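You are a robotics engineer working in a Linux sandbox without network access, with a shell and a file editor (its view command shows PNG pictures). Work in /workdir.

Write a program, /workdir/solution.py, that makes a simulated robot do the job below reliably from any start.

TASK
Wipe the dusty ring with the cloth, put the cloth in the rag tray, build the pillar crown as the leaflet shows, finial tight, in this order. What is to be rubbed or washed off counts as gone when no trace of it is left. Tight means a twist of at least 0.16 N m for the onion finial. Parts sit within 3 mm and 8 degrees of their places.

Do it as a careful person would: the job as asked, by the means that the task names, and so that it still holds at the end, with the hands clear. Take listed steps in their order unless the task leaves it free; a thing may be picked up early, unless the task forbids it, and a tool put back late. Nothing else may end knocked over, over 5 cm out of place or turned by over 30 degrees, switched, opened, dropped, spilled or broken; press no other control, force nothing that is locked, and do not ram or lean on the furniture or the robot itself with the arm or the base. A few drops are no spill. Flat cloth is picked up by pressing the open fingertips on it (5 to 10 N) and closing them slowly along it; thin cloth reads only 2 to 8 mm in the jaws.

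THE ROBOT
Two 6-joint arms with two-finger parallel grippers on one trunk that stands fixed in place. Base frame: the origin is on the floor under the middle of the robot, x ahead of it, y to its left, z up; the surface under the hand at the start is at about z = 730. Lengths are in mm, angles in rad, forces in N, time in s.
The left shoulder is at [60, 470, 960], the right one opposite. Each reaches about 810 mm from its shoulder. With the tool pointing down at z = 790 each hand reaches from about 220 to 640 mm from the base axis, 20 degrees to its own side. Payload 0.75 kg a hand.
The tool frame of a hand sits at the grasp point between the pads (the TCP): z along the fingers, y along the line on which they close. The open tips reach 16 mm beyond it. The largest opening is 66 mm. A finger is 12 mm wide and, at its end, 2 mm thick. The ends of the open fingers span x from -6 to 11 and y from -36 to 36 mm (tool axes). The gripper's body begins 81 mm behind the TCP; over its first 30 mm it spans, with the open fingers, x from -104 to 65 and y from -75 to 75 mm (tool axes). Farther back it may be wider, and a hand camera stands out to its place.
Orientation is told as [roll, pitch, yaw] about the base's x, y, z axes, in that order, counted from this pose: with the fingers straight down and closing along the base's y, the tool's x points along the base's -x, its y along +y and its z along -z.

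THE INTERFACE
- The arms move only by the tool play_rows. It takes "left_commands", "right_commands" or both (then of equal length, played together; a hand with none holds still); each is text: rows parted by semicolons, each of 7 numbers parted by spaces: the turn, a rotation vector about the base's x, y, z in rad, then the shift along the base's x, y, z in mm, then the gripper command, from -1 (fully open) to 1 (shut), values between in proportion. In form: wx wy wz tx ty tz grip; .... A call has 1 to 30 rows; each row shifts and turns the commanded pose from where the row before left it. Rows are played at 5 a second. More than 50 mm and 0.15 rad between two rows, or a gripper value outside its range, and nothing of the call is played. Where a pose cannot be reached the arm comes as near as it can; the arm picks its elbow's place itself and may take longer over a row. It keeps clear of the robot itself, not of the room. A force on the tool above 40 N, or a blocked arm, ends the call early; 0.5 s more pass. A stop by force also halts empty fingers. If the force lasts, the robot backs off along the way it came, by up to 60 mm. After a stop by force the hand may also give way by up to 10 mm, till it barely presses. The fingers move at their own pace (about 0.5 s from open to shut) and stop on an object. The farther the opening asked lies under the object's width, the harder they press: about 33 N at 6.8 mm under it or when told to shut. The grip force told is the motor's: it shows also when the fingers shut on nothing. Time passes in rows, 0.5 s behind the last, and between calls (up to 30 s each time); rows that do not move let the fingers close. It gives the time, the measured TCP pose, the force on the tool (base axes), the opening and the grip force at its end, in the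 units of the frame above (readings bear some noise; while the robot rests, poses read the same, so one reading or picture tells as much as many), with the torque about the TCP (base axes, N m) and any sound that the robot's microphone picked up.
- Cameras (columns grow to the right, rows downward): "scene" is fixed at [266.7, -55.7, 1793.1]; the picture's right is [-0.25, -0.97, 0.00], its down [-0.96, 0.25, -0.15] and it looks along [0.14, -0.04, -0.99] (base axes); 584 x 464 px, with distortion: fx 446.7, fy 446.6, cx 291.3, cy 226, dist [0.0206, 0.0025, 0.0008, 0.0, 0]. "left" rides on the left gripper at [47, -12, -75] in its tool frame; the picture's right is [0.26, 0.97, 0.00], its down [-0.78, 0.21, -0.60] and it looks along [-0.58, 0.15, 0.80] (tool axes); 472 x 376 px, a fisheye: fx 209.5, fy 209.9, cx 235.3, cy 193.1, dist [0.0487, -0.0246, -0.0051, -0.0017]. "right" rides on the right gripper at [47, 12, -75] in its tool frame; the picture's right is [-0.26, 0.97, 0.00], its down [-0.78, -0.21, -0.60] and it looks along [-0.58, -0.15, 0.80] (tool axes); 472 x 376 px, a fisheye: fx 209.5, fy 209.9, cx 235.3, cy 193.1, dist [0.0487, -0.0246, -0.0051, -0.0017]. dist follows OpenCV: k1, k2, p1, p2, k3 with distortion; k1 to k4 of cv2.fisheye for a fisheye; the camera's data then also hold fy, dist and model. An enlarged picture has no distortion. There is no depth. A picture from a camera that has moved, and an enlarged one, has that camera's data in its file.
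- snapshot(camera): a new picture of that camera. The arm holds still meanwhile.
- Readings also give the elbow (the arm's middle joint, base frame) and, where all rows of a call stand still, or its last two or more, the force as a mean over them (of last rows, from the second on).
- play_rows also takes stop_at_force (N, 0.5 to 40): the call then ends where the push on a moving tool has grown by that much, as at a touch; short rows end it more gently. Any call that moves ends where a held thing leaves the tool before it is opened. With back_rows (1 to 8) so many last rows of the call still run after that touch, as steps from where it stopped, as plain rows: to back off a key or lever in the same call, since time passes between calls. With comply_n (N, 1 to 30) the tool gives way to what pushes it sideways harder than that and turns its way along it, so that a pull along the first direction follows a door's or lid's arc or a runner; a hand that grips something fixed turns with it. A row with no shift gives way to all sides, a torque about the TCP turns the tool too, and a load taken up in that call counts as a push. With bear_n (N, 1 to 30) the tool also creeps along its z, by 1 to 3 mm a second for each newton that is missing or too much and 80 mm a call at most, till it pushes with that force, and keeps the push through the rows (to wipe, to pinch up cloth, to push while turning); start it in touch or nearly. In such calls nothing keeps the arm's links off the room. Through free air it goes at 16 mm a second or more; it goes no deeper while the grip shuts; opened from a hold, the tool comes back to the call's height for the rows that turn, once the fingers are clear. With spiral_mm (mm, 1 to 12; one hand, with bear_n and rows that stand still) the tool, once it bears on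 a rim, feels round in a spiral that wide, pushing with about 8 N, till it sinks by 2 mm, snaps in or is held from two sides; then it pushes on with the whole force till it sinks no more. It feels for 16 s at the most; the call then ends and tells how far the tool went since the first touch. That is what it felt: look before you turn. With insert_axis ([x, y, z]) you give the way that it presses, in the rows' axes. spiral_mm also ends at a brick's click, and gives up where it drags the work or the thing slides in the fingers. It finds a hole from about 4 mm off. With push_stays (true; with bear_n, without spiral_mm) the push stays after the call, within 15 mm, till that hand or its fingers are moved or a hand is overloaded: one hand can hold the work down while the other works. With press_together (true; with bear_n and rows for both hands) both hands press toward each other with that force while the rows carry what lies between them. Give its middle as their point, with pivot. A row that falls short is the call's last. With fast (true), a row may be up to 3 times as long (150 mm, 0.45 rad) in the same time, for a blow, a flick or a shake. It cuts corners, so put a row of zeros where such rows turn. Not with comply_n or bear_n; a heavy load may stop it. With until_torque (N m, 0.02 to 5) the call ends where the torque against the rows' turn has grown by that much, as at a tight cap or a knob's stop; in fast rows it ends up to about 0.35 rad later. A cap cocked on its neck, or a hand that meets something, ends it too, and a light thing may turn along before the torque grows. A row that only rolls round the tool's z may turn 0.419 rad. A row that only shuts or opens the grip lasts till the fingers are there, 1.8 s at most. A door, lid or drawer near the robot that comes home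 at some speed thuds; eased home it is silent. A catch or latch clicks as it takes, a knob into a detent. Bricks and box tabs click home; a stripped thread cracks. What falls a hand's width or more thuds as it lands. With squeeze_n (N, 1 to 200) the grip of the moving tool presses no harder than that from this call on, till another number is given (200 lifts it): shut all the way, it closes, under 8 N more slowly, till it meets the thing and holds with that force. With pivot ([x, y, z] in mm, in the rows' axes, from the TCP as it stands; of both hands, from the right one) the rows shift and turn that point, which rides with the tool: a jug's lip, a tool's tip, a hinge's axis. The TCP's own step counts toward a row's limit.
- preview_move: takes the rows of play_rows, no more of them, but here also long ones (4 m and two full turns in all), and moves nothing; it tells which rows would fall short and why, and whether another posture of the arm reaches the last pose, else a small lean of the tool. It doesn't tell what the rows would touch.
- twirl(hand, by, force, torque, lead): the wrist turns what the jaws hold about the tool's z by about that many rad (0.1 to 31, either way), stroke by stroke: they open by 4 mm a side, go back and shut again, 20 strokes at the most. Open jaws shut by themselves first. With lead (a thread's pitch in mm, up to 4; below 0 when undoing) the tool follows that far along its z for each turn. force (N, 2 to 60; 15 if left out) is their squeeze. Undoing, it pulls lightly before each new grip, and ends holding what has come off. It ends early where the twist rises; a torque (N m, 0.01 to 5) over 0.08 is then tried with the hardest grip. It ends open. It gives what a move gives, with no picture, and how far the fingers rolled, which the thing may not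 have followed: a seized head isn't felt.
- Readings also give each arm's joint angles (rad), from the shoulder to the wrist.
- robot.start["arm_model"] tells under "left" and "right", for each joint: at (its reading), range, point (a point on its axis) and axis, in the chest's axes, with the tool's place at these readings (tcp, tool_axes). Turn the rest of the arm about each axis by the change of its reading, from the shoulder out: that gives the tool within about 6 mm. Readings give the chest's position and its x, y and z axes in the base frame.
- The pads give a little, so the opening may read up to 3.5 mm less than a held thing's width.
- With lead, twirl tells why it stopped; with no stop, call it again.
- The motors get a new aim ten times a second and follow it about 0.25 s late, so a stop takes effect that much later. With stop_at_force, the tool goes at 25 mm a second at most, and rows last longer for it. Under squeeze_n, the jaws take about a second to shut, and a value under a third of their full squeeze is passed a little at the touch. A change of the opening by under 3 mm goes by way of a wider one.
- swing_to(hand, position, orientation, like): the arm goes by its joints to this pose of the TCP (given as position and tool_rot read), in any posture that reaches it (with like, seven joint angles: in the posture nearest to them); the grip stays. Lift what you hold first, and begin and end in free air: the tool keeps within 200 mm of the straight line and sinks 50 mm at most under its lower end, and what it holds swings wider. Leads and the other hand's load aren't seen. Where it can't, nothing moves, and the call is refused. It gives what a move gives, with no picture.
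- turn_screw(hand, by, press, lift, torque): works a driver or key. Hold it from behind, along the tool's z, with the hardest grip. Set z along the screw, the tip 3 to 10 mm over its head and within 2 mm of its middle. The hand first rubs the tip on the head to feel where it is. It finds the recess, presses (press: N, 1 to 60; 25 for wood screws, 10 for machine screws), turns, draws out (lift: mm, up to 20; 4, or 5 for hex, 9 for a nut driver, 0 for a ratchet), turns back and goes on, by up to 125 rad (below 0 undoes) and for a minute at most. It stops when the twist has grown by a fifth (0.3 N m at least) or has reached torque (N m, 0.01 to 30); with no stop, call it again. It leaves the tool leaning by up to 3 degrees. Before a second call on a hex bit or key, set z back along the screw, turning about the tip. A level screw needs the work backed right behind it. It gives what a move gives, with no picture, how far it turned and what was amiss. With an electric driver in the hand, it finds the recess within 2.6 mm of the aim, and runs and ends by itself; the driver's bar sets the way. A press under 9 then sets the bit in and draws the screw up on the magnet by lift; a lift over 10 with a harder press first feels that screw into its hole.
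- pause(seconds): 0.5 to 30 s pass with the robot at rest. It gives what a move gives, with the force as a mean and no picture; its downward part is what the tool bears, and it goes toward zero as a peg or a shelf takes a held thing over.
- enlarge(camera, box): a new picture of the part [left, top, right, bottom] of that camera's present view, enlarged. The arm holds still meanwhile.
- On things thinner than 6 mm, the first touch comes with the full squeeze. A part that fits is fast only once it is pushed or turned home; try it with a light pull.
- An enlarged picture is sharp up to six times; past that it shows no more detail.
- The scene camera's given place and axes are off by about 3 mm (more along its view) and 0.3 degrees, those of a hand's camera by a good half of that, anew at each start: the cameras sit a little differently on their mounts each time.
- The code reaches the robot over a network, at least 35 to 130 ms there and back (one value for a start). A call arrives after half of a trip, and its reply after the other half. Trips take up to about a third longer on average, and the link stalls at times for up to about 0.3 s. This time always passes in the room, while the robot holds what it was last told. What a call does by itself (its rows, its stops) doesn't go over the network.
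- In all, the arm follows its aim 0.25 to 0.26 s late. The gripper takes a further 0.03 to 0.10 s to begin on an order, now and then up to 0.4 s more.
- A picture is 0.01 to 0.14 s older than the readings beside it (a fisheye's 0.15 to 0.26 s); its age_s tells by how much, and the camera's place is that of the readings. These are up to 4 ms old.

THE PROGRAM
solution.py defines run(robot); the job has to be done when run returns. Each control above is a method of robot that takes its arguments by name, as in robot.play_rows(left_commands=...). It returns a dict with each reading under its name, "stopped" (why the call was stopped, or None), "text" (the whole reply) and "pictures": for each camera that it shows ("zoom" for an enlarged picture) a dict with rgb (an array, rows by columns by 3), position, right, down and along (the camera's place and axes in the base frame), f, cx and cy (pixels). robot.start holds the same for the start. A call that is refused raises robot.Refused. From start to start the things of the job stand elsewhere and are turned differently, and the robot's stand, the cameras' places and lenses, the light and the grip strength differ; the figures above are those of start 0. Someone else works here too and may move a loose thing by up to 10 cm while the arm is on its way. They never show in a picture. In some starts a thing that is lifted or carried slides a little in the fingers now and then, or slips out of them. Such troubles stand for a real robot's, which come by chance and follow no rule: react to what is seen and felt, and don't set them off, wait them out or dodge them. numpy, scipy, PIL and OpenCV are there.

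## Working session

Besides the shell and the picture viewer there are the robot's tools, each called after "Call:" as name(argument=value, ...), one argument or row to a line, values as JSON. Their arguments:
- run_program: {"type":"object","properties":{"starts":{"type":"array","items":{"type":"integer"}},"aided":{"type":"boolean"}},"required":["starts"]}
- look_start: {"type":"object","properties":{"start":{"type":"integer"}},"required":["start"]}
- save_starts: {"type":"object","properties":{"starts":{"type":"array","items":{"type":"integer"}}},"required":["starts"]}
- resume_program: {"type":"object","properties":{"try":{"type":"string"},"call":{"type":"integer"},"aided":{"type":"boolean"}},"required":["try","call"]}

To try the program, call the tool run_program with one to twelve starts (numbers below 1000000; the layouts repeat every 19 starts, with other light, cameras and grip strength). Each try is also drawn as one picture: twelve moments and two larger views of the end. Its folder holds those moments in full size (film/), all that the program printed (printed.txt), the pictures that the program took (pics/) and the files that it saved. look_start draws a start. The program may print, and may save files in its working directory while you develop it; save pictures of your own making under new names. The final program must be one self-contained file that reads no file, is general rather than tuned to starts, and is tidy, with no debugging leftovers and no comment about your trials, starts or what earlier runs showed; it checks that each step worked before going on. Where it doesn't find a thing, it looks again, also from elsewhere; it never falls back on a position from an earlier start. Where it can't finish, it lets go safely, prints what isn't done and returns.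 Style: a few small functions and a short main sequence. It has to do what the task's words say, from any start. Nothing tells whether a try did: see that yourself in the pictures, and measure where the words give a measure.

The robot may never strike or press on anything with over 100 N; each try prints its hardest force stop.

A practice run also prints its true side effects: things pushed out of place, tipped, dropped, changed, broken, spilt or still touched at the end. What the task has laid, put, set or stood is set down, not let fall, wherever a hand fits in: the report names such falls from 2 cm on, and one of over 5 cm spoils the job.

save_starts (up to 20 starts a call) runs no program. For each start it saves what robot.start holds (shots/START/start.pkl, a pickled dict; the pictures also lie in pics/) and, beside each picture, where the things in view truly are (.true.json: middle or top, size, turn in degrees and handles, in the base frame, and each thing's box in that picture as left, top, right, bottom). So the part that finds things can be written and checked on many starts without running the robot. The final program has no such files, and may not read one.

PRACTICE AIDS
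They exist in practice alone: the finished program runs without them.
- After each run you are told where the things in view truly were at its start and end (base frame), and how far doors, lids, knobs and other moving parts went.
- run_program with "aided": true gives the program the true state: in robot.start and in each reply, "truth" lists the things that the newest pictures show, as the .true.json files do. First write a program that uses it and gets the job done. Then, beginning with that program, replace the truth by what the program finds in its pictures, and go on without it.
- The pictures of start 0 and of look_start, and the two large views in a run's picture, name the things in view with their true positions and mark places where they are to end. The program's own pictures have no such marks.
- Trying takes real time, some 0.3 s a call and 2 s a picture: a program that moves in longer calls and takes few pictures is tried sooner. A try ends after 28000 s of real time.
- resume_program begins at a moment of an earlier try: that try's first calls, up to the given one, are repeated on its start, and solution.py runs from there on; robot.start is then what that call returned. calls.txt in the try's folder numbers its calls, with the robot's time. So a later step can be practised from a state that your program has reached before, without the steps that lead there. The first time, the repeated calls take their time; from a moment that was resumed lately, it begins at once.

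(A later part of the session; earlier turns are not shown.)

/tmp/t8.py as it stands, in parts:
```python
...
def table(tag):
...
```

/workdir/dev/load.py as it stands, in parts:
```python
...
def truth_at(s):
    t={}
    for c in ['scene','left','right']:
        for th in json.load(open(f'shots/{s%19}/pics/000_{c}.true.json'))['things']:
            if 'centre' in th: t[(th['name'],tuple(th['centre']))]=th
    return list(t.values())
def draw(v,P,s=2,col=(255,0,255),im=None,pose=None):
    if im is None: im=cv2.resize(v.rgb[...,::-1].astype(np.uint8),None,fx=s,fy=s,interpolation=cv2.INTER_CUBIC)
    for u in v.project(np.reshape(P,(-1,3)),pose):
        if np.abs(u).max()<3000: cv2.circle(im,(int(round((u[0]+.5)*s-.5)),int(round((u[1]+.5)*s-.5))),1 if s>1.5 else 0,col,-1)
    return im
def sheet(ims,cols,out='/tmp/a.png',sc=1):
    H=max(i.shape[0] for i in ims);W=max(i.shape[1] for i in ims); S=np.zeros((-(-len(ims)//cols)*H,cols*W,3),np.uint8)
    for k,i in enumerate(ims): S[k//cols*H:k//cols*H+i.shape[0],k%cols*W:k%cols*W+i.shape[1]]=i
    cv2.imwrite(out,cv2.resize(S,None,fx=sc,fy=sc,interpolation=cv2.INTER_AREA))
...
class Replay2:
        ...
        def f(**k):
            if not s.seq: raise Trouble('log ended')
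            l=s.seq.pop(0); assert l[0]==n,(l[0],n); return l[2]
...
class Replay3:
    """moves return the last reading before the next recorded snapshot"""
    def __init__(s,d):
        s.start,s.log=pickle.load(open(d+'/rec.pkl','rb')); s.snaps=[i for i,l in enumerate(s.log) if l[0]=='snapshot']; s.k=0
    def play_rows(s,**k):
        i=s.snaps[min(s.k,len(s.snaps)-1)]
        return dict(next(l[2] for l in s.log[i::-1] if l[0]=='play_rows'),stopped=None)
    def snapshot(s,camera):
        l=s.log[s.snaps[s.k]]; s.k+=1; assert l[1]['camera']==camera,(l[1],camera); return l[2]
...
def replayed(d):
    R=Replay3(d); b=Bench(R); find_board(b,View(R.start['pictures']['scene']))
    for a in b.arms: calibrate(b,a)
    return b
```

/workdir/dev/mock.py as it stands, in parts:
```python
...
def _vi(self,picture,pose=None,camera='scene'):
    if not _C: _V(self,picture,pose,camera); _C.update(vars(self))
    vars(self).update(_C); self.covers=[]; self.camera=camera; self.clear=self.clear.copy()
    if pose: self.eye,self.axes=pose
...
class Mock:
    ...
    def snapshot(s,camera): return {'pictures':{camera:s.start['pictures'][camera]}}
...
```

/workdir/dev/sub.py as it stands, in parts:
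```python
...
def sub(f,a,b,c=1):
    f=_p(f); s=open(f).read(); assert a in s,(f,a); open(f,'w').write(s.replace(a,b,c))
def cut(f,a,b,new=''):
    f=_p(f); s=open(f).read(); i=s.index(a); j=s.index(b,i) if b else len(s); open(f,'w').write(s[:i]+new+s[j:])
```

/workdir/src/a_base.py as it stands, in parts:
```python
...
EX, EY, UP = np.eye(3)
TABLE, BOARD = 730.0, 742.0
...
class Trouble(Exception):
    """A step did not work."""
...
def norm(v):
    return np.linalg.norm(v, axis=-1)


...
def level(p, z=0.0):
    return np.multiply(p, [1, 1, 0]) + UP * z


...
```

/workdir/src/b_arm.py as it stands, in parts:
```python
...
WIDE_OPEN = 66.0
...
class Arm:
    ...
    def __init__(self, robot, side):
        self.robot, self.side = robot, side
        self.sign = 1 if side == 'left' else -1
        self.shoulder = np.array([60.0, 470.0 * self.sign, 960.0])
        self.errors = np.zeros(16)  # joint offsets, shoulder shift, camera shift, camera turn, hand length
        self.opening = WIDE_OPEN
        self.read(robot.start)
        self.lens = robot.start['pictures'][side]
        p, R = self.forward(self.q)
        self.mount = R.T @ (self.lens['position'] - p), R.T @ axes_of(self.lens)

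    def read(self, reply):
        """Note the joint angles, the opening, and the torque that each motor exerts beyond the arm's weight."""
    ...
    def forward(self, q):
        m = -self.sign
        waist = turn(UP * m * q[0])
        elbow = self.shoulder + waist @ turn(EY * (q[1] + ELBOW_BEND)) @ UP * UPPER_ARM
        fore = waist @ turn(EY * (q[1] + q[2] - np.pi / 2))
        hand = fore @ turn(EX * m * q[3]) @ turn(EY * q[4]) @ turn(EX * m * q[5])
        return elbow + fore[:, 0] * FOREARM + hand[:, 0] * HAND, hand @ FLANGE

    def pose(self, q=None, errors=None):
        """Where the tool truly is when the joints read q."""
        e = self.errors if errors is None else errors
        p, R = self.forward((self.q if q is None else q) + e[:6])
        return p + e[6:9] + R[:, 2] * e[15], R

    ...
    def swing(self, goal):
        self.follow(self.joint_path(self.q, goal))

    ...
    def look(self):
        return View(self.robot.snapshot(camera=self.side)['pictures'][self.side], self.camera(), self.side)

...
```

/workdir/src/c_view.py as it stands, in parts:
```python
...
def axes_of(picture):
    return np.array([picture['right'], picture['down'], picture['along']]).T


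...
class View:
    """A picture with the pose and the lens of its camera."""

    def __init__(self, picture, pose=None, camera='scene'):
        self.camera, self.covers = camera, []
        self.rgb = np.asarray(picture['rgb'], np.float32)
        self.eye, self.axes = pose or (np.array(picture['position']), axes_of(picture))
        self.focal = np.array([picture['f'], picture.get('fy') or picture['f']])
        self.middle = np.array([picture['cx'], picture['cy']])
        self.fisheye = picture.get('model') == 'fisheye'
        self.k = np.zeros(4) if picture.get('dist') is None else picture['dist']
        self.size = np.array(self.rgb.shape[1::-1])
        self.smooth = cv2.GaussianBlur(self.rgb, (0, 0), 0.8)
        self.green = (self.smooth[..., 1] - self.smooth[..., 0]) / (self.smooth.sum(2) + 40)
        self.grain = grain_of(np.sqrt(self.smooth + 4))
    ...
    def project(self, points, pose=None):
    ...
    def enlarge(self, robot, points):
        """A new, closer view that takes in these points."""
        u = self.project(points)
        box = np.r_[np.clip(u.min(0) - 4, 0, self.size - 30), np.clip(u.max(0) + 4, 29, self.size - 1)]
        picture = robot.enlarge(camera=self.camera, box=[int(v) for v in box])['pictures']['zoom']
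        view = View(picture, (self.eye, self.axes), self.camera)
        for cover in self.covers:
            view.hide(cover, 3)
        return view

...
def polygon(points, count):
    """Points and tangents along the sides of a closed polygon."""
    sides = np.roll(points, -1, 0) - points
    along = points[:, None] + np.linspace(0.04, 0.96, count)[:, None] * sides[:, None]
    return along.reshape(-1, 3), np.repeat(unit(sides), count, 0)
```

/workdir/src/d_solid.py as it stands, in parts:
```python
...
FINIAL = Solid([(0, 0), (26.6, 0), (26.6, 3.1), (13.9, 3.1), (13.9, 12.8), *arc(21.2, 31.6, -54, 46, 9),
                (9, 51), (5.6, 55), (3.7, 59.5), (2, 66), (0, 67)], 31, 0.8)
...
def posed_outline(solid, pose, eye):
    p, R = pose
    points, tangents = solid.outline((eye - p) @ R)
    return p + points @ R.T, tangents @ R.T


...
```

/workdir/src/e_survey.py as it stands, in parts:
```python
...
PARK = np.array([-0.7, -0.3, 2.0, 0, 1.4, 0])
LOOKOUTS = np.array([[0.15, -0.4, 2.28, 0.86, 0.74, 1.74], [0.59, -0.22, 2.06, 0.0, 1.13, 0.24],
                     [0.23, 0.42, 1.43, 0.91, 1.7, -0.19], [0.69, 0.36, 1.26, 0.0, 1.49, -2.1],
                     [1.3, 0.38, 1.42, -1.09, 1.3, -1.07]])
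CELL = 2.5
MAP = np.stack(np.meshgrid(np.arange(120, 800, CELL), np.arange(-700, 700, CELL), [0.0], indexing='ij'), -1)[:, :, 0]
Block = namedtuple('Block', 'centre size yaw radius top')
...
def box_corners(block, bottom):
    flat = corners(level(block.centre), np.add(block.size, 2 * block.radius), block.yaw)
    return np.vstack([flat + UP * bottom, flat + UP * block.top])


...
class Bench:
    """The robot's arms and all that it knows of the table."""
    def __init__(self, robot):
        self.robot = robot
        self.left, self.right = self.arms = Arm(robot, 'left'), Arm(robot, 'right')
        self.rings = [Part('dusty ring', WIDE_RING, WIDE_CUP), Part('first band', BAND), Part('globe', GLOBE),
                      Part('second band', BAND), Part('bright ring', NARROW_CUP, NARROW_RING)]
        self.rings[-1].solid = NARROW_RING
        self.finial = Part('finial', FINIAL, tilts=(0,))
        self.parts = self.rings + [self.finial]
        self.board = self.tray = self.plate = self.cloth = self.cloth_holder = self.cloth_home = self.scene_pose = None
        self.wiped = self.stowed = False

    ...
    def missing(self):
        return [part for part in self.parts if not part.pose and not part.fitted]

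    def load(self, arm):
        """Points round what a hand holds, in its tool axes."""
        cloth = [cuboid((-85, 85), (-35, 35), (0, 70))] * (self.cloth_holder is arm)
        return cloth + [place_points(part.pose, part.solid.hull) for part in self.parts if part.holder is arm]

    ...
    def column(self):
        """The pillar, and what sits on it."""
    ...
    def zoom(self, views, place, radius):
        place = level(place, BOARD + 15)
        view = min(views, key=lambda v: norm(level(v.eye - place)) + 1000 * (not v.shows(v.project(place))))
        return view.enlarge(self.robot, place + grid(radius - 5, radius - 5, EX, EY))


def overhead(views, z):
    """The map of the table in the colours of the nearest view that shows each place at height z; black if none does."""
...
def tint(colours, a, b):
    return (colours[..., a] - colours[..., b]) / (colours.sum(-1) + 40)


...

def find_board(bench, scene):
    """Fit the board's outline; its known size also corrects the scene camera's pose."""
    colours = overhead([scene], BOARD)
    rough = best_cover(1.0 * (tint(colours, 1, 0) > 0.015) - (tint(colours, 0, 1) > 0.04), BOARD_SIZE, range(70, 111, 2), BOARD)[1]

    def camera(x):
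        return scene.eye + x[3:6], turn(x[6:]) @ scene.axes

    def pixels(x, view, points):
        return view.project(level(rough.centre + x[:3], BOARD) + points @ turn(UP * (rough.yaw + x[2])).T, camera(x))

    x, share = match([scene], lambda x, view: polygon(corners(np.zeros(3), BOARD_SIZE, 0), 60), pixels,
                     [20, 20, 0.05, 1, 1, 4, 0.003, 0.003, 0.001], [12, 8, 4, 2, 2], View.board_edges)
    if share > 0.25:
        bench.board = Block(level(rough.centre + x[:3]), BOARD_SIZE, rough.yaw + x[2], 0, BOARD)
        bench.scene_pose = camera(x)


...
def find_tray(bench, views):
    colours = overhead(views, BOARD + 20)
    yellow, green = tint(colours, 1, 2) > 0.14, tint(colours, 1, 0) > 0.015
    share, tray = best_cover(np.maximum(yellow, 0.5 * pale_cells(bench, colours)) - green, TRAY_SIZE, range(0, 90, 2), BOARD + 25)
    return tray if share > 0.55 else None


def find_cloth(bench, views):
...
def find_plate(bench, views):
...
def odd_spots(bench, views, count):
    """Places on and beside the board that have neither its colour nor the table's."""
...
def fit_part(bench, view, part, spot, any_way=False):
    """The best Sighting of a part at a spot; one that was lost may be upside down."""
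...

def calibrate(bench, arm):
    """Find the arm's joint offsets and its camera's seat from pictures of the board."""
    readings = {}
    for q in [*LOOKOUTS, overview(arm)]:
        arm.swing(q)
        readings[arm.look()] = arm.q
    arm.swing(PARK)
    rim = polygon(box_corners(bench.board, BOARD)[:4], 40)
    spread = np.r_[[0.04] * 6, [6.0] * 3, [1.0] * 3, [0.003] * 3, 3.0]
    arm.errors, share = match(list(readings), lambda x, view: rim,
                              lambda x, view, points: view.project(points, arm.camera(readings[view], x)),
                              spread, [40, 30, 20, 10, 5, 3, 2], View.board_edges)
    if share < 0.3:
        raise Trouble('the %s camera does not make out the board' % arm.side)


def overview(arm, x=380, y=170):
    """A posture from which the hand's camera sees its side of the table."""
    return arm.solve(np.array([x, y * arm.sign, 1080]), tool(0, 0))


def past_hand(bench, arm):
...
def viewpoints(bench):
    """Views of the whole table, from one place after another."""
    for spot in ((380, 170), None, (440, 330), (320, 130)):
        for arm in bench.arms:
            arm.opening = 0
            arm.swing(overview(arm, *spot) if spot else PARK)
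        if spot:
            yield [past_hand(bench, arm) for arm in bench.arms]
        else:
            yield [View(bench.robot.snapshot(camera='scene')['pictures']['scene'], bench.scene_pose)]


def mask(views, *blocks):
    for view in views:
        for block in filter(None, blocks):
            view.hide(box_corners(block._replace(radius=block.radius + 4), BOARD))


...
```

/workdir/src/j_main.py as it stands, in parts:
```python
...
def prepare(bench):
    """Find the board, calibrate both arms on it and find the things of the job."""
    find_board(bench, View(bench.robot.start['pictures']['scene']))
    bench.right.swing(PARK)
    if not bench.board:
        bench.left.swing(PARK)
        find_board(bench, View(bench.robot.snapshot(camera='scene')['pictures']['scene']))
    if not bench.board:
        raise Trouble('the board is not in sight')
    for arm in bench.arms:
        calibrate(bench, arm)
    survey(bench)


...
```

```bash
cd /workdir; cat /tmp/sv.py; cat dev/sub.py; cat dev/mock.py | head -120; ls runs | tr '\n' ' ' | tail -c 900
```

```text
exec(open('/workdir/dev/load.py').read())
import re
def at(run,after,lost):
    d='runs/'+run; b=replayed(d); R=b.robot
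    sn=[i+1 for i in R.snaps if i+1>after][:2]; views=[]
    for n,a in zip(sn,b.arms):
        R.goto(n,b); views.append(past_hand(b,a))
    tray,cloth=find_tray(b,views),find_cloth(b,views); print(run,sn,'tray',tray and (tray.centre,tray.yaw))
    mask(views,tray,cloth); b.plate=find_plate(b,views); mask(views,b.plate,*b.column())
    print(' spots',[tuple(s[:2].astype(int).tolist()) for s in odd_spots(b,views,9)])
    return b,views
ims=[]
for run,after in (('044_start1',160),('044_start17',150)):
    L=open('runs/%s/log.txt'%run).read().split('\n'); n=next(int(l.split()[0]) for l in L if ' survey' in l and int(l.split()[0])>after-10)
    b,views=at(run,n,1)
    ims.append(np.uint8(np.clip(overhead(views,BOARD+15),0,255))[::-1,::-1,::-1][20:,60:-100])
    ims.append(views[0].rgb[...,::-1].astype(np.uint8))
sheet([cv2.resize(i,None,fx=1.5,fy=1.5) for i in ims],2)
import os
def _p(f): return next(p for p in (f if f[0]=='/' else '/workdir/'+f,'/workdir/src/'+f,'/workdir/dev/'+f) if os.path.exists(p))
def sub(f,a,b,c=1):
    f=_p(f); s=open(f).read(); assert a in s,(f,a); open(f,'w').write(s.replace(a,b,c))
def cut(f,a,b,new=''):
    f=_p(f); s=open(f).read(); i=s.index(a); j=s.index(b,i) if b else len(s); open(f,'w').write(s[:i]+new+s[j:])
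# offline mock: python3 dev/mock.py layouts...   (runs solution.py's run() with ideal motion and stubbed vision)
import sys,os,pickle,json,time,shutil
sys.argv,ARGS=sys.argv[:1],sys.argv[1:]
exec(open('/workdir/dev/truebench.py').read().split("if __name__")[0])
_tb=true_bench
TB={int(s):_tb(int(s)) for s in ARGS}
src=open('/workdir/solution.py').read().replace('# ---- dev harness','exec(STUBS)\n# ---- dev harness')
STUBS='''
COMPLIANCE=COMPLIANCE*0
def shoulder_load(q): return 0
def locate(view,solid,guesses,*a,**k): return Sighting(50,.5,guesses[0],solid)
def refine(view,solid,pose,*a,**k): return Sighting(50,.5,pose,solid)
def calibrate(b,a): a.swing(PARK)
def find_board(b,v): M.b=b; b.board=Block(*M.T.board)
def survey(b):
    for a in b.arms: a.opening=0; a.swing(overview(a))
    if b.plate is None:
        b.tray,b.plate,b.cloth=[Block(*x) for x in (M.T.tray,M.T.plate,M.T.cloth)]
        for p,t in zip(b.parts,M.T.parts): p.pose=t.pose
def find_tray(b,v): return b.tray
def find_cloth(b,v): return b.cloth or b.tray
def sheen(r): return .3
_V=View.__init__; _C={}
def _vi(self,picture,pose=None,camera='scene'):
    if not _C: _V(self,picture,pose,camera); _C.update(vars(self))
    vars(self).update(_C); self.covers=[]; self.camera=camera; self.clear=self.clear.copy()
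    if pose: self.eye,self.axes=pose
View.__init__=_vi
'''
class Mock:
    Refused=RuntimeError
    def __init__(s,n):
        s.start=Fake(n).start; s.T=TB[n]; s.t=0; s.b=None; s.A={a.side:a for a in s.T.arms}; s.w={'left':66.,'right':66.}
        s.cmd={k:a.forward(a.q) for k,a in s.A.items()}; s.q={k:a.q for k,a in s.A.items()}; s.low=[]; s.holding={}
    def reply(s):
        o={'t':s.t,'stopped':None,'text':'','pictures':{}}
        for k,a in s.A.items(): o.update({k+'_joint angles':np.insert(s.q[k],2,0),k+'_position':a.forward(s.q[k])[0],k+'_width':s.w[k],k+'_wrist_force':[0,0,-22*getattr(s,'pull',0)],k+'_ft_torque':[0,0,.35],k+'_finger_force':30})
        return o
    def snapshot(s,camera): return {'pictures':{camera:s.start['pictures'][camera]}}
    def enlarge(s,camera,box): assert box[2]>box[0] and box[3]>box[1]; return {'pictures':{'zoom':s.start['pictures']['scene']}}
    def twirl(s,hand,**k): s.t+=20; s.w[hand]=50; return dict(s.reply(),text='the twist rose',stopped='twist')
    def pause(s,seconds): s.t+=seconds; return s.reply()
    def play_rows(s,**k):
        side='left' if 'left_commands' in k else 'right'; a=s.A[side]; arm=getattr(s.b,side); b=s.b
        rows=np.array([r.split() for r in k[side+'_commands'].split(';')],float); assert 1<=len(rows)<=30; s.t+=len(rows)*.2+.6
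        s.pull=getattr(s,'caught',0)
        s.caught=bool(k.get('until_torque') and k.get('bear_n'))
        for r in rows:
            assert norm(r[3:6])<=50 and (norm(r[:3])<=.15) and -1<=r[6]<=1,r
            s.cmd[side]=s.cmd[side][0]+r[3:6],turn(r[:3])@s.cmd[side][1]
            q=a.solve(*s.cmd[side]); assert q is not None,('unreachable',s.cmd[side][0])
            if q[4]<.25 or abs(q[3])>3 or abs(q[5])>3: s.low.append((len(G['RB'][0].log),'wrist',round(q[4],2)))
            if b.plate:
                pts=arm.body(q,np.vstack(G['fingers'](s.w[side])+G['PALM']+b.load(arm)))
                room=G['clearance']([x for x in G['obstacles'](b,pillar=False)[:4]],pts)
                other=b.arms[side=='left']; op=other.body(other.q,np.vstack(G['PALM'])); gap=norm(arm.body(q,np.vstack(G['PALM']))[::3,None]-op[::2]).min()
                if room<0 or gap<24: s.low.append((len(G['RB'][0].log),round(room),round(gap)))
        held=[p for p in b.parts if p.holder is arm]
        if k.get('bear_n') and held:
            foot=compose(a.forward(q),held[0].pose)[0]
            floor=BOARD+(b.stack_height() if norm(level(foot-b.plate.centre))<9 else 0)
            s.cmd[side]=s.cmd[side][0]-UP*min(foot[2]-floor,80 if k.get('spiral_mm') else 3.2*len(rows)),s.cmd[side][1]; q=a.solve(*s.cmd[side])
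        s.q[side]=q; w=(1-r[6])*33; p=a.forward(s.q[side])[0]
        if w>=s.w[side] or w>30: s.holding[side]=0
        if w<5 and not s.holding.get(side):
            near=[(norm(p-(compose(x.holder.pose(),x.pose) if x.holder else x.pose)[0]-UP*x.solid.pinch*.5),2*x.solid.radius-4) for x in b.parts if x.pose]
            if b.plate: near+=[(norm(p-level(b.plate.centre,820))+5,24.5)]
            if b.plate and b.finial.fitted: near+=[(norm(p-level(b.plate.centre,912)),40)]
            if b.cloth: near+=[(norm(p-level(b.cloth.centre,760)),2.5)]
            d,ww=min(near+[(45,0)]); s.holding[side]=ww
        s.w[side]=max(w,s.holding.get(side,0))
        if k.get('until_torque'):
            s.n=getattr(s,'n',0)+1
            if s.n>6: return dict(s.reply(),stopped='torque')
        return s.reply()
for n in TB:
    d='/tmp/mock%d'%n; shutil.rmtree(d,ignore_errors=True); os.makedirs(d); os.chdir('/workdir'); M=Mock(n); os.chdir(d)
    G={'STUBS':STUBS,'M':M}; t0=time.time(); exec(compile(src,'/workdir/solution.py','exec'),G); G['_overlay']=lambda *a:0
    G['run'](M); L=open('log.txt').read()
    print(n,'t %.0f calls %d cpu %.0f'%(M.t,len(G['RB'][0].log),time.time()-t0),'relays',L.count('relay'),'low',{k:(r,g) for k,r,g in M.low})
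    if 'Traceback' in L: print(L[L.index('Traceback'):][-500:])
031_start3 031_start4 032_start14 032_start3 032_start4 033_start14 033_start3 033_start4 034_start4 035_start14 035_start4 035_start5 036_start14 036_start4 036_start5 037_start14 037_start4 037_start5 038_start14 038_start4 038_start5 040_start19 040_start22 040_start23 041_start40 041_start45 041_start47 041_start48 041_start53 041_start54 042_start0 042_start1 042_start12 042_start13 042_start14 042_start15 042_start17 042_start2 042_start4 042_start5 042_start6 042_start8 043_start38 043_start39 043_start43 043_start44 043_start46 043_start49 043_start50 043_start55 043_start56 043_start59 043_start66 043_start72 044_start0 044_start1 044_start11 044_start13 044_start14 044_start17 044_start3 044_start4 044_start5 044_start7 044_start8 044_start9 045_start0 045_start10 045_start12 045_start15 045_start16 045_start17 045_start18 045_start2 045_start3 045_start4 045_start5 045_start6 
```

```bash
cd /workdir; rm -rf /tmp/src_bak_ctx11; cp -r src /tmp/src_bak_ctx11; cat > dev/regress.py <<'E'
# replay prepare() on recorded runs, compare with truth:  python dev/regress.py SRC runs/...
import sys
SRC=sys.argv[1]; RUNS=sys.argv[2:]
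exec(open('/workdir/dev/load.py').read().replace("'src/","'"+SRC+"/"))
cv2.setNumThreads(1)
_m=match; S=[]
def match(views,outline,pixels,spread,reaches,edges=View.any_edges):
    x,s=_m(views,outline,pixels,spread,reaches,edges)
    if edges is not View.any_edges: S.append(s)
    return x,s
_l=linear_sum_assignment; MM=[]
def linear_sum_assignment(m,maximize):
    i,j=_l(m,maximize=maximize); m=np.array(m); best=m[i,j].sum(); gaps=[]
    for a,b in zip(i,j):
        k=m.copy(); k[a,b]=0
        if b in (1,3) and m.shape[1]==6: k[a,[1,3]]=0
        gaps.append(best-k[_l(k,maximize=True)].sum())
    MM.append((m[i,j].min(),min(gaps))); return i,j
for d in RUNS:
    S.clear(); MM.clear(); R=Replay3(d); b=Bench(R)
    try: prepare(b)
    except Exception as e: print(d,'ERR',repr(e)[:80],np.array(S)); continue
    T=truth_at(int(d.split('start')[1])); e=[]
    for p in b.parts:
        c=p.pose[0]+UP*p.solid.height/2 if p.pose else UP*9999
        e.append(min([norm(c-t['centre']) for t in T if 'size' in t and abs(t['size'][2]-p.solid.height)<3 and abs(t['size'][0]-2*p.solid.radius)<5]+[999]))
    o=[min([norm(level(blk.centre-t['centre'])) for t in T if n in t['name']]+[999]) for n,blk in(('plate',b.plate),('tray',b.tray),('cloth',b.cloth))]
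    print(d[5:].ljust(12),'share',np.array(S),'merit',np.array(MM[0]),'parts',np.array(e).round(),'ptc',np.array(o).round(),np.round(b.cloth.size),flush=True)
E
time python dev/regress.py /tmp/src_bak_ctx11 runs/045_start1[0258]
```

```text
runs/045_start10 ERR Trouble('the right camera does not make out the board') [0.68 0.58 0.2 ]
045_start12  share [0.73 0.61 0.67] merit [0.36 0.16] parts [10. 10.  9.  9.  9. 10.] ptc [10. 11. 27.] [154. 152.]
045_start15  share [0.56 0.62 0.6 ] merit [0.43 0.23] parts [ 2.  4.  3.  4.  4. 15.] ptc [ 5.  3. 24.] [154. 155.]
045_start18  share [0.78 0.61 0.68] merit [0.37 0.17] parts [3. 2. 4. 3. 3. 3.] ptc [ 3.  2. 20.] [145. 158.]
real	0m51.036s
user	0m56.886s
sys	0m2.793s
```

```bash
cd /workdir; cat > /tmp/e1.py <<'E'
import sys; sys.path.insert(0,'/workdir/dev')
from sub import *
sub('c_view.py','''    """A picture with the pose and the lens of its camera."""

    def __init__(self, picture, pose=None, camera='scene'):
        self.camera, self.covers = camera, []
        self.rgb = np.asarray(picture['rgb'], np.float32)
''','''    """A picture with the pose and the lens of its camera; gains balance its colours."""

    def __init__(self, picture, pose=None, camera='scene', gains=1):
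        self.camera, self.gains, self.covers = camera, gains, []
        self.rgb = np.float32(np.multiply(picture['rgb'], gains))
''')
sub('c_view.py',"View(picture, (self.eye, self.axes), self.camera)","View(picture, (self.eye, self.axes), self.camera, self.gains)")
sub('b_arm.py','''        self.opening = WIDE_OPEN
        self.read(robot.start)
        self.lens = robot.start['pictures'][side]
        p, R = self.forward(self.q)
        self.mount = R.T @ (self.lens['position'] - p), R.T @ axes_of(self.lens)
''','''        self.opening, self.gains = WIDE_OPEN, 1
        self.read(robot.start)
        (p, R), picture = self.forward(self.q), robot.start['pictures'][side]
        self.mount = R.T @ (picture['position'] - p), R.T @ axes_of(picture)
''')
sub('b_arm.py',"self.camera(), self.side)","self.camera(), self.side, self.gains)")
sub('e_survey.py','''def find_board(bench, scene):
    """Fit the board's outline; its known size also corrects the scene camera's pose."""
    colours = overhead([scene], BOARD)
''','''def white_balance(view):
    """The gains that undo a camera's colour cast, judged by the board: the greenest thing on the table."""
    colours = overhead([view], BOARD)
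    colours = colours[colours.min(-1) > 0]
    greens = np.minimum(tint(colours, 1, 0), tint(colours, 1, 2))
    board = np.median(colours[greens >= np.percentile(greens, 88)], 0)
    return view.gains * BOARD_COLOUR * board[1] / board


def find_board(bench, picture):
    """Fit the board's outline; its known size also corrects the scene camera's pose."""
    bench.scene_gains = white_balance(View(picture))
    scene = View(picture, gains=bench.scene_gains)
    colours = overhead([scene], BOARD)
''')
sub('e_survey.py',"CELL = 2.5\n","BOARD_COLOUR = np.array([0.855, 1, 0.835])\nCELL = 2.5\n")
sub('e_survey.py',"self.cloth_home = self.scene_pose = None\n","self.cloth_home = None\n        self.scene_pose = self.scene_gains = None\n")
sub('e_survey.py',"['scene'], bench.scene_pose)]","['scene'], bench.scene_pose, gains=bench.scene_gains)]")
cut('e_survey.py','def calibrate','def overview','''def calibrate(bench, arm):
    """Find the arm's joint offsets and its camera's seat and colour cast from pictures of the board."""
    arm.swing(LOOKOUTS[0])
    arm.gains = white_balance(arm.look())
    readings, rim = {}, polygon(box_corners(bench.board, BOARD)[:4], 40)
    spread = np.r_[[0.04] * 6, [6.0] * 3, [1.0] * 3, [0.003] * 3, 3.0]
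    for aside in np.outer([0, -0.12], np.eye(6)[0]):
        for q in [*LOOKOUTS, overview(arm)]:
            arm.swing(q + aside)
            readings[arm.look()] = arm.q
        arm.swing(PARK)
        errors, share = match(list(readings), lambda x, view: rim,
                              lambda x, view, points: view.project(points, arm.camera(readings[view], x)),
                              spread, [40, 30, 20, 10, 5, 3, 2], View.board_edges)
        if share > 0.3:
            arm.errors = errors
            return
    raise Trouble('the %s camera does not make out the board' % arm.side)


''')
sub('j_main.py',"find_board(bench, View(bench.robot.start['pictures']['scene']))","find_board(bench, bench.robot.start['pictures']['scene'])")
sub('j_main.py',"find_board(bench, View(bench.robot.snapshot(camera='scene')['pictures']['scene']))","find_board(bench, bench.robot.snapshot(camera='scene')['pictures']['scene'])")
E
python /tmp/e1.py; grep -n "\.lens" src/*.py dev/harness.py dev/truebench.py dev/mock.py dev/load.py; cat dev/truebench.py | head -30
```

```text
exec(open('/workdir/dev/load.py').read())
import time
def true_bench(s):
    b=Bench(Fake(s)); T=truth_at(s); g=lambda n:[t for t in T if n in t['name']]
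    B={}
    for k in [s]+[x for x in range(300,360) if x%19==s]:
        for c in ['scene','left','right']:
            for th in json.load(open(f'shots/{k}/pics/000_{c}.true.json'))['things']:
                if 'centre' in th: B.setdefault(th['name'],{})[tuple(th['centre'])]=th
    g=lambda n:[t for k in B if n in k for t in B[k].values()]
    yaw=lambda t:np.radians(t.get('turn',t.get('yaw_deg',t.get('turn_deg',0))))
    t=g('board')[0]; b.board=Block(level(t['centre']),BOARD_SIZE,np.pi/2,0,BOARD)
    t=g('tray')[0]; b.tray=Block(level(t['centre']),TRAY_SIZE,yaw(t),0,767)
    t=g('plate')[0]; b.plate=Block(level(t['centre']),PLATE_SIZE,yaw(t),0,752)
    t=g('cloth')[0]; b.cloth=Block(level(t['centre']),(170,170),0,0,770)
    for p,t in zip(b.parts,[g('dusty')[0],g('band')[0],g('globe')[0],g('band')[-1],g('bright')[0],g('finial')[0]]): p.pose=upright(t['centre'])
    return b
if __name__=='__main__':
  print(truth_at(0)[0])
  for s in range(19):
    b=true_bench(s); o=[]; t0=time.time()
    for p in b.rings:
        st=grasp_for(b,b.left,p,BUILD_TILTS); o.append('%4.1f'%st.cost)
        if p is b.rings[4]: o.append('R%4.1f'%grasp_for(b,b.right,p,BUILD_TILTS).cost)
        seat=b.stack_height()
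        blocks = [block for block in obstacles(b,p) if norm(level(block.centre - b.plate.centre)) > 5]
        st=best_stance(b,b.left,upright(b.plate.centre,BOARD+seat),[st.hold or ideal_hold(p,45)],opening_for(p),blocks,164-seat); o.append('(%4.1f)'%st.cost)
        p.fitted=True; p.pose=upright(b.plate.centre,BOARD+seat)
    print(s,round(norm(level(b.plate.centre-b.left.shoulder))),*o,'fin R %.1f'%grasp_for(b,b.right,b.finial,ANY_TILTS).cost,round(time.time()-t0,1))
```

```bash
cd /workdir; cat > /tmp/e2.py <<'E'
import sys; sys.path.insert(0,'/workdir/dev')
from sub import *
sub('load.py',"if l[0]=='snapshot']; s.k=0\n","""if l[0]=='snapshot']; s.k=0
        if 'white_balance' in globals() and 'white_balance' not in open(d+'/solution.py').read():
            for side in ('left','right'):
                j=next(j for j,i in enumerate(s.snaps) if s.log[i][1]['camera']==side); s.snaps.insert(j,s.snaps[j])
""")
sub('load.py',"find_board(b,View(R.start['pictures']['scene']))","find_board(b,R.start['pictures']['scene'])")
sub('mock.py',"def _vi(self,picture,pose=None,camera='scene'):","def _vi(self,picture,pose=None,camera='scene',gains=1):")
E
python /tmp/e2.py; R=$(ls -d runs/04[2345]_* | awk -F_start '!s[$2]++'); echo $R | wc -w; (python dev/regress.py /tmp/src_bak_ctx11 $R > /tmp/r_old.txt 2>&1 &) ; time python dev/regress.py src $R > /tmp/r_new.txt 2>&1; sleep 5; paste -d'\n' /tmp/r_old.txt /tmp/r_new.txt
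```

```text
31
042_start0   share [0.62 0.55 0.66] merit [0.31 0.11] parts [12. 12. 12. 11. 13. 26.] ptc [12. 12. 25.] [160. 150.]
042_start0   share [0.61 0.61 0.64] merit [0.32 0.02] parts [12. 12. 12. 11. 12. 26.] ptc [12. 12. 26.] [157. 150.]
runs/042_start1 ERR AssertionError(({'camera': 'left'}, 'scene')) [0.84 0.73 0.7 ]
runs/042_start1 ERR AssertionError(({'camera': 'left'}, 'scene')) [0.84 0.72 0.7 ]
042_start12  share [0.73 0.62 0.66] merit [0.47 0.27] parts [10.  8.  9.  9. 10. 10.] ptc [10. 11. 26.] [153. 152.]
042_start12  share [0.72 0.67 0.65] merit [0.47 0.27] parts [10.  8.  8.  9.  9. 10.] ptc [10. 11. 28.] [151. 151.]
042_start13  share [0.76 0.63 0.61] merit [0.41 0.21] parts [5. 6. 6. 6. 5. 5.] ptc [ 7.  4. 20.] [160. 142.]
042_start13  share [0.73 0.63 0.61] merit [0.41 0.21] parts [4. 6. 6. 6. 5. 5.] ptc [ 7.  4. 21.] [153. 152.]
042_start14  share [0.74 0.58 0.64] merit [0.38 0.18] parts [6. 7. 7. 7. 8. 8.] ptc [ 6.  6. 29.] [151. 149.]
042_start14  share [0.74 0.58 0.64] merit [0.38 0.18] parts [6. 7. 8. 7. 8. 8.] ptc [ 6.  6. 29.] [151. 149.]
042_start15  share [0.56 0.62 0.6 ] merit [0.43 0.23] parts [ 3.  4.  4.  4.  4. 15.] ptc [ 3.  3. 24.] [154. 155.]
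runs/042_start15 ERR AssertionError(({'camera': 'left'}, 'scene')) [0.57 0.63 0.64]
042_start17  share [0.77 0.64 0.64] merit [0.42 0.01] parts [7. 7. 5. 6. 5. 6.] ptc [ 6.  4. 19.] [157. 145.]
042_start17  share [0.77 0.64 0.63] merit [0.42 0.22] parts [6. 6. 5. 7. 6. 7.] ptc [ 7.  4. 19.] [157. 145.]
042_start2   share [0.71 0.61 0.68] merit [0.37 0.17] parts [9. 8. 8. 9. 6. 8.] ptc [ 7.  7. 21.] [153. 149.]
042_start2   share [0.71 0.61 0.68] merit [0.37 0.17] parts [9. 9. 8. 8. 6. 7.] ptc [ 7.  7. 21.] [151. 148.]
042_start4   share [0.74 0.65 0.72] merit [0.34 0.14] parts [12.  9. 11. 12. 11. 12.] ptc [10. 10. 19.] [148. 155.]
042_start4   share [0.74 0.65 0.69] merit [0.45 0.25] parts [12.  9. 11. 12. 11. 12.] ptc [10. 10. 19.] [153. 149.]
042_start5   share [0.76 0.62 0.69] merit [0.2 0. ] parts [ 8.  9.  9. 10.  9.  6.] ptc [10.  8. 21.] [152. 160.]
042_start5   share [0.77 0.62 0.7 ] merit [0.2 0. ] parts [ 8.  9.  8. 12.  9.  6.] ptc [10.  8. 22.] [152. 160.]
042_start6   share [0.63 0.6  0.64] merit [0.28 0.08] parts [5. 3. 2. 4. 5. 7.] ptc [ 5.  7. 17.] [150. 155.]
042_start6   share [0.65 0.61 0.63] merit [0.28 0.08] parts [5. 3. 2. 3. 5. 6.] ptc [ 4.  7. 17.] [151. 155.]
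042_start8   share [0.8  0.7  0.68] merit [0.35 0.15] parts [4. 4. 3. 2. 5. 1.] ptc [ 1.  0. 20.] [155. 144.]
042_start8   share [0.8  0.69 0.68] merit [0.44 0.24] parts [4. 2. 3. 4. 4. 1.] ptc [ 1.  0. 20.] [153. 144.]
043_start38  share [0.72 0.62 0.67] merit [0.29 0.09] parts [5. 4. 7. 5. 5. 5.] ptc [ 5.  5. 29.] [148. 158.]
043_start38  share [0.72 0.61 0.65] merit [0.29 0.09] parts [5. 4. 7. 5. 5. 5.] ptc [ 6.  5. 28.] [148. 158.]
043_start39  share [0.75 0.71 0.71] merit [ 0.2 -0. ] parts [2. 4. 3. 4. 1. 3.] ptc [ 3.  5. 21.] [156. 150.]
043_start39  share [0.75 0.72 0.71] merit [ 0.2 -0. ] parts [2. 4. 3. 4. 1. 3.] ptc [ 3.  5. 21.] [157. 149.]
043_start43  share [0.7  0.64 0.69] merit [0.33 0.13] parts [2. 5. 5. 3. 3. 3.] ptc [ 5.  3. 21.] [152. 160.]
043_start43  share [0.7  0.63 0.69] merit [0.32 0.12] parts [2. 5. 6. 3. 3. 3.] ptc [ 6.  3. 21.] [158. 152.]
043_start44  share [0.75 0.62 0.62] merit [0.39 0.19] parts [9. 7. 8. 9. 9. 6.] ptc [ 9.  7. 30.] [154. 147.]
043_start44  share [0.76 0.62 0.64] merit [0.38 0.18] parts [9. 7. 7. 9. 9. 6.] ptc [ 8.  7. 29.] [154. 147.]
043_start46  share [0.82 0.69 0.65] merit [0.34 0.14] parts [ 9.  8.  8. 12. 12.  9.] ptc [11. 11. 14.] [154. 149.]
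runs/043_start46 ERR AssertionError(({'camera': 'left'}, 'scene')) [0.79 0.68 0.68]
043_start49  share [0.68 0.56 0.6 ] merit [0.42 0.22] parts [5. 6. 5. 7. 8. 8.] ptc [ 7.  5. 44.] [137. 147.]
043_start49  share [0.69 0.65 0.67] merit [0.42 0.22] parts [5. 6. 5. 7. 8. 8.] ptc [ 7.  5. 44.] [137. 147.]
043_start50  share [0.66 0.66 0.68] merit [0.47 0.27] parts [2. 2. 3. 3. 4. 4.] ptc [ 3.  4. 30.] [159. 147.]
043_start50  share [0.65 0.66 0.66] merit [0.47 0.27] parts [2. 3. 3. 2. 4. 4.] ptc [ 3.  4. 31.] [159. 147.]
043_start55  share [0.8  0.65 0.63] merit [0.43 0.23] parts [1. 1. 3. 3. 2. 3.] ptc [ 2.  3. 23.] [155. 149.]
043_start55  share [0.8  0.65 0.64] merit [0.43 0.23] parts [1. 3. 3. 2. 2. 3.] ptc [ 2.  3. 23.] [155. 149.]
043_start56  share [0.56 0.64 0.67] merit [0.38 0.18] parts [ 6.  6. 10.  7.  6.  8.] ptc [ 6.  5. 17.] [158. 155.]
043_start56  share [0.6  0.65 0.67] merit [0.39 0.19] parts [5. 6. 8. 3. 4. 4.] ptc [ 5.  3. 20.] [155. 155.]
043_start59  share [0.59 0.62 0.64] merit [0.35 0.15] parts [11. 10. 11. 11.  7.  9.] ptc [10.  9. 21.] [153. 147.]
043_start59  share [0.59 0.62 0.67] merit [0.35 0.15] parts [11. 10. 11. 11.  7. 10.] ptc [10.  9. 21.] [145. 156.]
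043_start66  share [0.74 0.68 0.67] merit [0.33 0.13] parts [5. 4. 4. 3. 4. 2.] ptc [ 2.  3. 47.] [148. 132.]
043_start66  share [0.73 0.68 0.67] merit [0.33 0.13] parts [5. 4. 4. 4. 2. 2.] ptc [ 2.  3. 48.] [148. 130.]
043_start72  share [0.66 0.62 0.65] merit [0.43 0.23] parts [ 5.  7.  6.  4.  4. 18.] ptc [ 8.  7. 15.] [157. 157.]
043_start72  share [0.66 0.62 0.64] merit [0.43 0.23] parts [ 5.  6.  6.  4.  4. 18.] ptc [ 8.  7. 15.] [156. 157.]
044_start11  share [0.73 0.66 0.65] merit [0.42 0.22] parts [5. 7. 6. 6. 8. 8.] ptc [ 5.  7. 55.] [ 80. 148.]
044_start11  share [0.72 0.65 0.65] merit [0.42 0.22] parts [5. 6. 4. 7. 7. 8.] ptc [ 5.  7. 30.] [153. 154.]
044_start3   share [0.72 0.6  0.59] merit [0.41 0.21] parts [3. 4. 3. 3. 5. 4.] ptc [ 3.  5. 27.] [159. 148.]
044_start3   share [0.75 0.61 0.66] merit [0.42 0.04] parts [3. 3. 2. 3. 3. 4.] ptc [ 3.  5. 29.] [157. 150.]
044_start7   share [0.85 0.68 0.7 ] merit [0.3 0.1] parts [8. 7. 6. 6. 5. 5.] ptc [ 8.  7. 30.] [153. 156.]
044_start7   share [0.85 0.68 0.68] merit [0.31 0.11] parts [8. 6. 6. 7. 5. 5.] ptc [ 8.  9. 30.] [153. 156.]
044_start9   share [0.72 0.68 0.65] merit [0.29 0.09] parts [6. 5. 5. 2. 6. 4.] ptc [ 4.  3. 32.] [160. 148.]
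044_start9   share [0.72 0.66 0.66] merit [0.29 0.09] parts [7. 5. 5. 2. 6. 3.] ptc [ 3.  3. 32.] [157. 150.]
runs/045_start10 ERR Trouble('the right camera does not make out the board') [0.68 0.58 0.2 ]
runs/045_start10 ERR IndexError('list index out of range') [0.69 0.59 0.66]
045_start16  share [0.82 0.69 0.72] merit [0.41 0.21] parts [6. 6. 6. 5. 4. 3.] ptc [ 4.  3. 33.] [148. 162.]
045_start16  share [0.81 0.69 0.71] merit [0.41 0.21] parts [6. 6. 6. 5. 4. 3.] ptc [ 4.  3. 33.] [148. 162.]
045_start18  share [0.78 0.61 0.68] merit [0.37 0.17] parts [3. 2. 4. 3. 3. 3.] ptc [ 3.  2. 20.] [145. 158.]
045_start18  share [0.78 0.67 0.65] merit [0.38 0.18] parts [3. 2. 4. 3. 3. 2.] ptc [ 5.  2. 20.] [157. 147.]
real	8m42.590s
user	8m11.004s
sys	0m17.773s
```

```bash
cd /workdir; cat > /tmp/sv2.py <<'E'
exec(open('/workdir/dev/load.py').read())
ims=[]
_fp=find_parts; _l=linear_sum_assignment
def linear_sum_assignment(m,maximize):
    print(np.array(m)); return _l(m,maximize=maximize)
def find_parts(b,views,parts):
    print([p.name for p in parts],[tuple(s[:2].astype(int).tolist()) for s in odd_spots(b,views,len(parts)+3)])
    im=np.uint8(np.clip(overhead(views,BOARD+15),0,255))[::-1,::-1,::-1][60:,130:-130]; ims.append(cv2.resize(im,None,fx=2,fy=2))
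    _fp(b,views,parts); print('missing',[p.name for p in b.missing()])
for d in sys.argv[1:]:
    R=Replay3(d); b=Bench(R); print(d,[(t['name'][:8],t['centre']) for t in truth_at(int(d.split('start')[1])) if 'size' in t and t['size'][0]<70])
    try: prepare(b)
    except Exception as e: print(repr(e))
sheet(ims,3)
E
python /tmp/sv2.py runs/042_start15 runs/043_start46 runs/042_start5 runs/043_start39
```

```text
runs/042_start15 [('dusty ri', [392.0, 95.0, 754.0]), ('brass ba', [300.0, 145.0, 750.0]), ('ribbed g', [576.0, 292.0, 764.0]), ('brass ba', [477.0, 200.0, 750.0]), ('bright r', [339.0, 273.0, 754.0]), ('onion fi', [597.0, -187.0, 771.0])]
AssertionError(({'camera': 'left'}, 'scene'))
runs/043_start46 [('dusty ri', [368.0, 187.0, 754.0]), ('brass ba', [574.0, 276.0, 750.0]), ('ribbed g', [330.0, 283.0, 764.0]), ('brass ba', [394.0, 363.0, 750.0]), ('bright r', [529.0, 389.0, 754.0]), ('onion fi', [512.0, -89.0, 775.0])]
['dusty ring', 'first band', 'globe', 'second band', 'bright ring', 'finial'] [(520, -100), (575, 262), (372, 180), (532, 380), (340, 280), (400, 355), (627, 405), (287, 10)]
[[0.2  0.2  0.2  0.2  0.2  0.2 ]
 [0.2  0.43 0.2  0.43 0.2  0.2 ]
 [0.55 0.2  0.29 0.2  0.27 0.24]
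 [0.2  0.2  0.2  0.2  0.34 0.2 ]
 [0.2  0.27 0.44 0.27 0.2  0.31]
 [0.2  0.5  0.2  0.5  0.2  0.2 ]
 [0.2  0.2  0.2  0.2  0.2  0.2 ]
 [0.2  0.2  0.2  0.2  0.2  0.2 ]]
missing ['finial']
AssertionError(({'camera': 'left'}, 'scene'))
runs/042_start5 [('dusty ri', [558.0, 65.0, 754.0]), ('brass ba', [303.0, 80.0, 750.0]), ('ribbed g', [404.0, 175.0, 764.0]), ('brass ba', [545.0, 338.0, 750.0]), ('bright r', [332.0, 272.0, 754.0]), ('onion fi', [608.0, -55.0, 775.0])]
['dusty ring', 'first band', 'globe', 'second band', 'bright ring', 'finial'] [(542, 337), (545, 72), (305, 87), (332, 277), (410, 185), (525, -170), (605, 355), (635, -170)]
[[0.2  0.39 0.2  0.39 0.2  0.2 ]
 [0.58 0.33 0.25 0.33 0.36 0.2 ]
 [0.2  0.46 0.2  0.46 0.2  0.2 ]
 [0.2  0.37 0.23 0.37 0.48 0.33]
 [0.2  0.27 0.3  0.27 0.25 0.23]
 [0.2  0.2  0.2  0.2  0.2  0.2 ]
 [0.2  0.2  0.2  0.2  0.2  0.2 ]
 [0.2  0.2  0.2  0.2  0.2  0.2 ]]
missing ['finial']
['finial'] [(607, -47)]
[[0.49]]
missing []
runs/043_start39 [('dusty ri', [464.0, 176.0, 754.0]), ('brass ba', [560.0, 327.0, 750.0]), ('ribbed g', [500.0, 256.0, 764.0]), ('brass ba', [632.0, 139.0, 750.0]), ('bright r', [477.0, 368.0, 754.0]), ('onion fi', [590.0, -121.0, 775.0])]
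['dusty ring', 'first band', 'globe', 'second band', 'bright ring', 'finial'] [(590, -125), (505, 257), (460, 172), (555, 317), (472, 362), (622, 140), (630, 365), (562, 367), (647, 217)]
[[0.2  0.2  0.2  0.2  0.2  0.45]
 [0.2  0.2  0.2  0.2  0.2  0.2 ]
 [0.57 0.2  0.21 0.2  0.34 0.32]
 [0.2  0.27 0.2  0.27 0.25 0.2 ]
 [0.2  0.2  0.2  0.2  0.5  0.2 ]
 [0.2  0.47 0.2  0.47 0.2  0.2 ]
 [0.2  0.2  0.2  0.2  0.2  0.2 ]
 [0.2  0.2  0.2  0.2  0.2  0.2 ]
 [0.2  0.2  0.2  0.2  0.2  0.2 ]]
missing ['globe']
['globe'] [(505, 257)]
[[0.36]]
missing []
```

```bash
cd /workdir; cat > /tmp/sv3.py <<'E'
exec(open('/workdir/dev/load.py').read())
ims=[]
for d in ('runs/042_start15','runs/043_start46'):
    b=replayed(d); R=b.robot
    views=next(viewpoints(b))
    tray,cloth=find_tray(b,views),find_cloth(b,views); print(tray,cloth)
    im=np.uint8(np.clip(overhead(views,BOARD+15),0,255))[::-1,::-1,::-1][40:,130:-80]; ims.append(cv2.resize(im,None,fx=2,fy=2))
    mask(views,tray,cloth)
    _e=R.enlarge
    def enlarge(camera,box):
        r=_e(camera,box); l=next(l for l in R.log if l[2] is r); print(camera,box,l[1]['box']); ims.append(np.asarray(r['pictures']['zoom']['rgb'])[...,::-1]); return r
    R.enlarge=enlarge
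    b.plate=find_plate(b,views); print(b.plate)
    if b.plate:
        mask(views,b.plate,*b.column())
        s=odd_spots(b,views,9)[0]; v=b.zoom(views,s,85); f=fit_part(b,v,b.finial,s); print(f[:3]); ims[-1]=draw(v,posed_outline(FINIAL,f.pose,v.eye)[0],1); ims[-1][v.clear==0]//=2
sheet(ims,3,sc=.8)
E
python /tmp/sv3.py
```

```text
Block(centre=array([382.5, -77.5,   0. ]), size=(160, 160), yaw=np.float64(0.0), radius=0, top=767.0) Block(centre=array([ 528.12, -305.1 ,    0.  ]), size=(154.3604278564453, 152.491455078125), yaw=np.float64(0.17073520755070953), radius=0, top=765.0)
left [119, 100, 234, 212] [185, 80, 289, 179]
None
Block(centre=array([372.5,  37.5,   0. ]), size=(160, 160), yaw=np.float64(0.0), radius=0, top=767.0) Block(centre=array([ 538.05, -262.11,    0.  ]), size=(153.96827697753906, 149.11056518554688), yaw=np.float64(0.1697782671920168), radius=0, top=765.0)
right [334, 87, 421, 189] [333, 86, 421, 190]
Block(centre=array([561. , 128.5,   0. ]), size=(120, 120), yaw=np.float64(0.6632251157578453), radius=0, top=752.0)
right [235, 93, 328, 184] [333, 86, 421, 190]
(np.float64(0.0), np.float64(0.0), (array([ 496., -124.,  742.]), array([[1., 0., 0.],
       [0., 1., 0.],
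       [0., 0., 1.]])))
```

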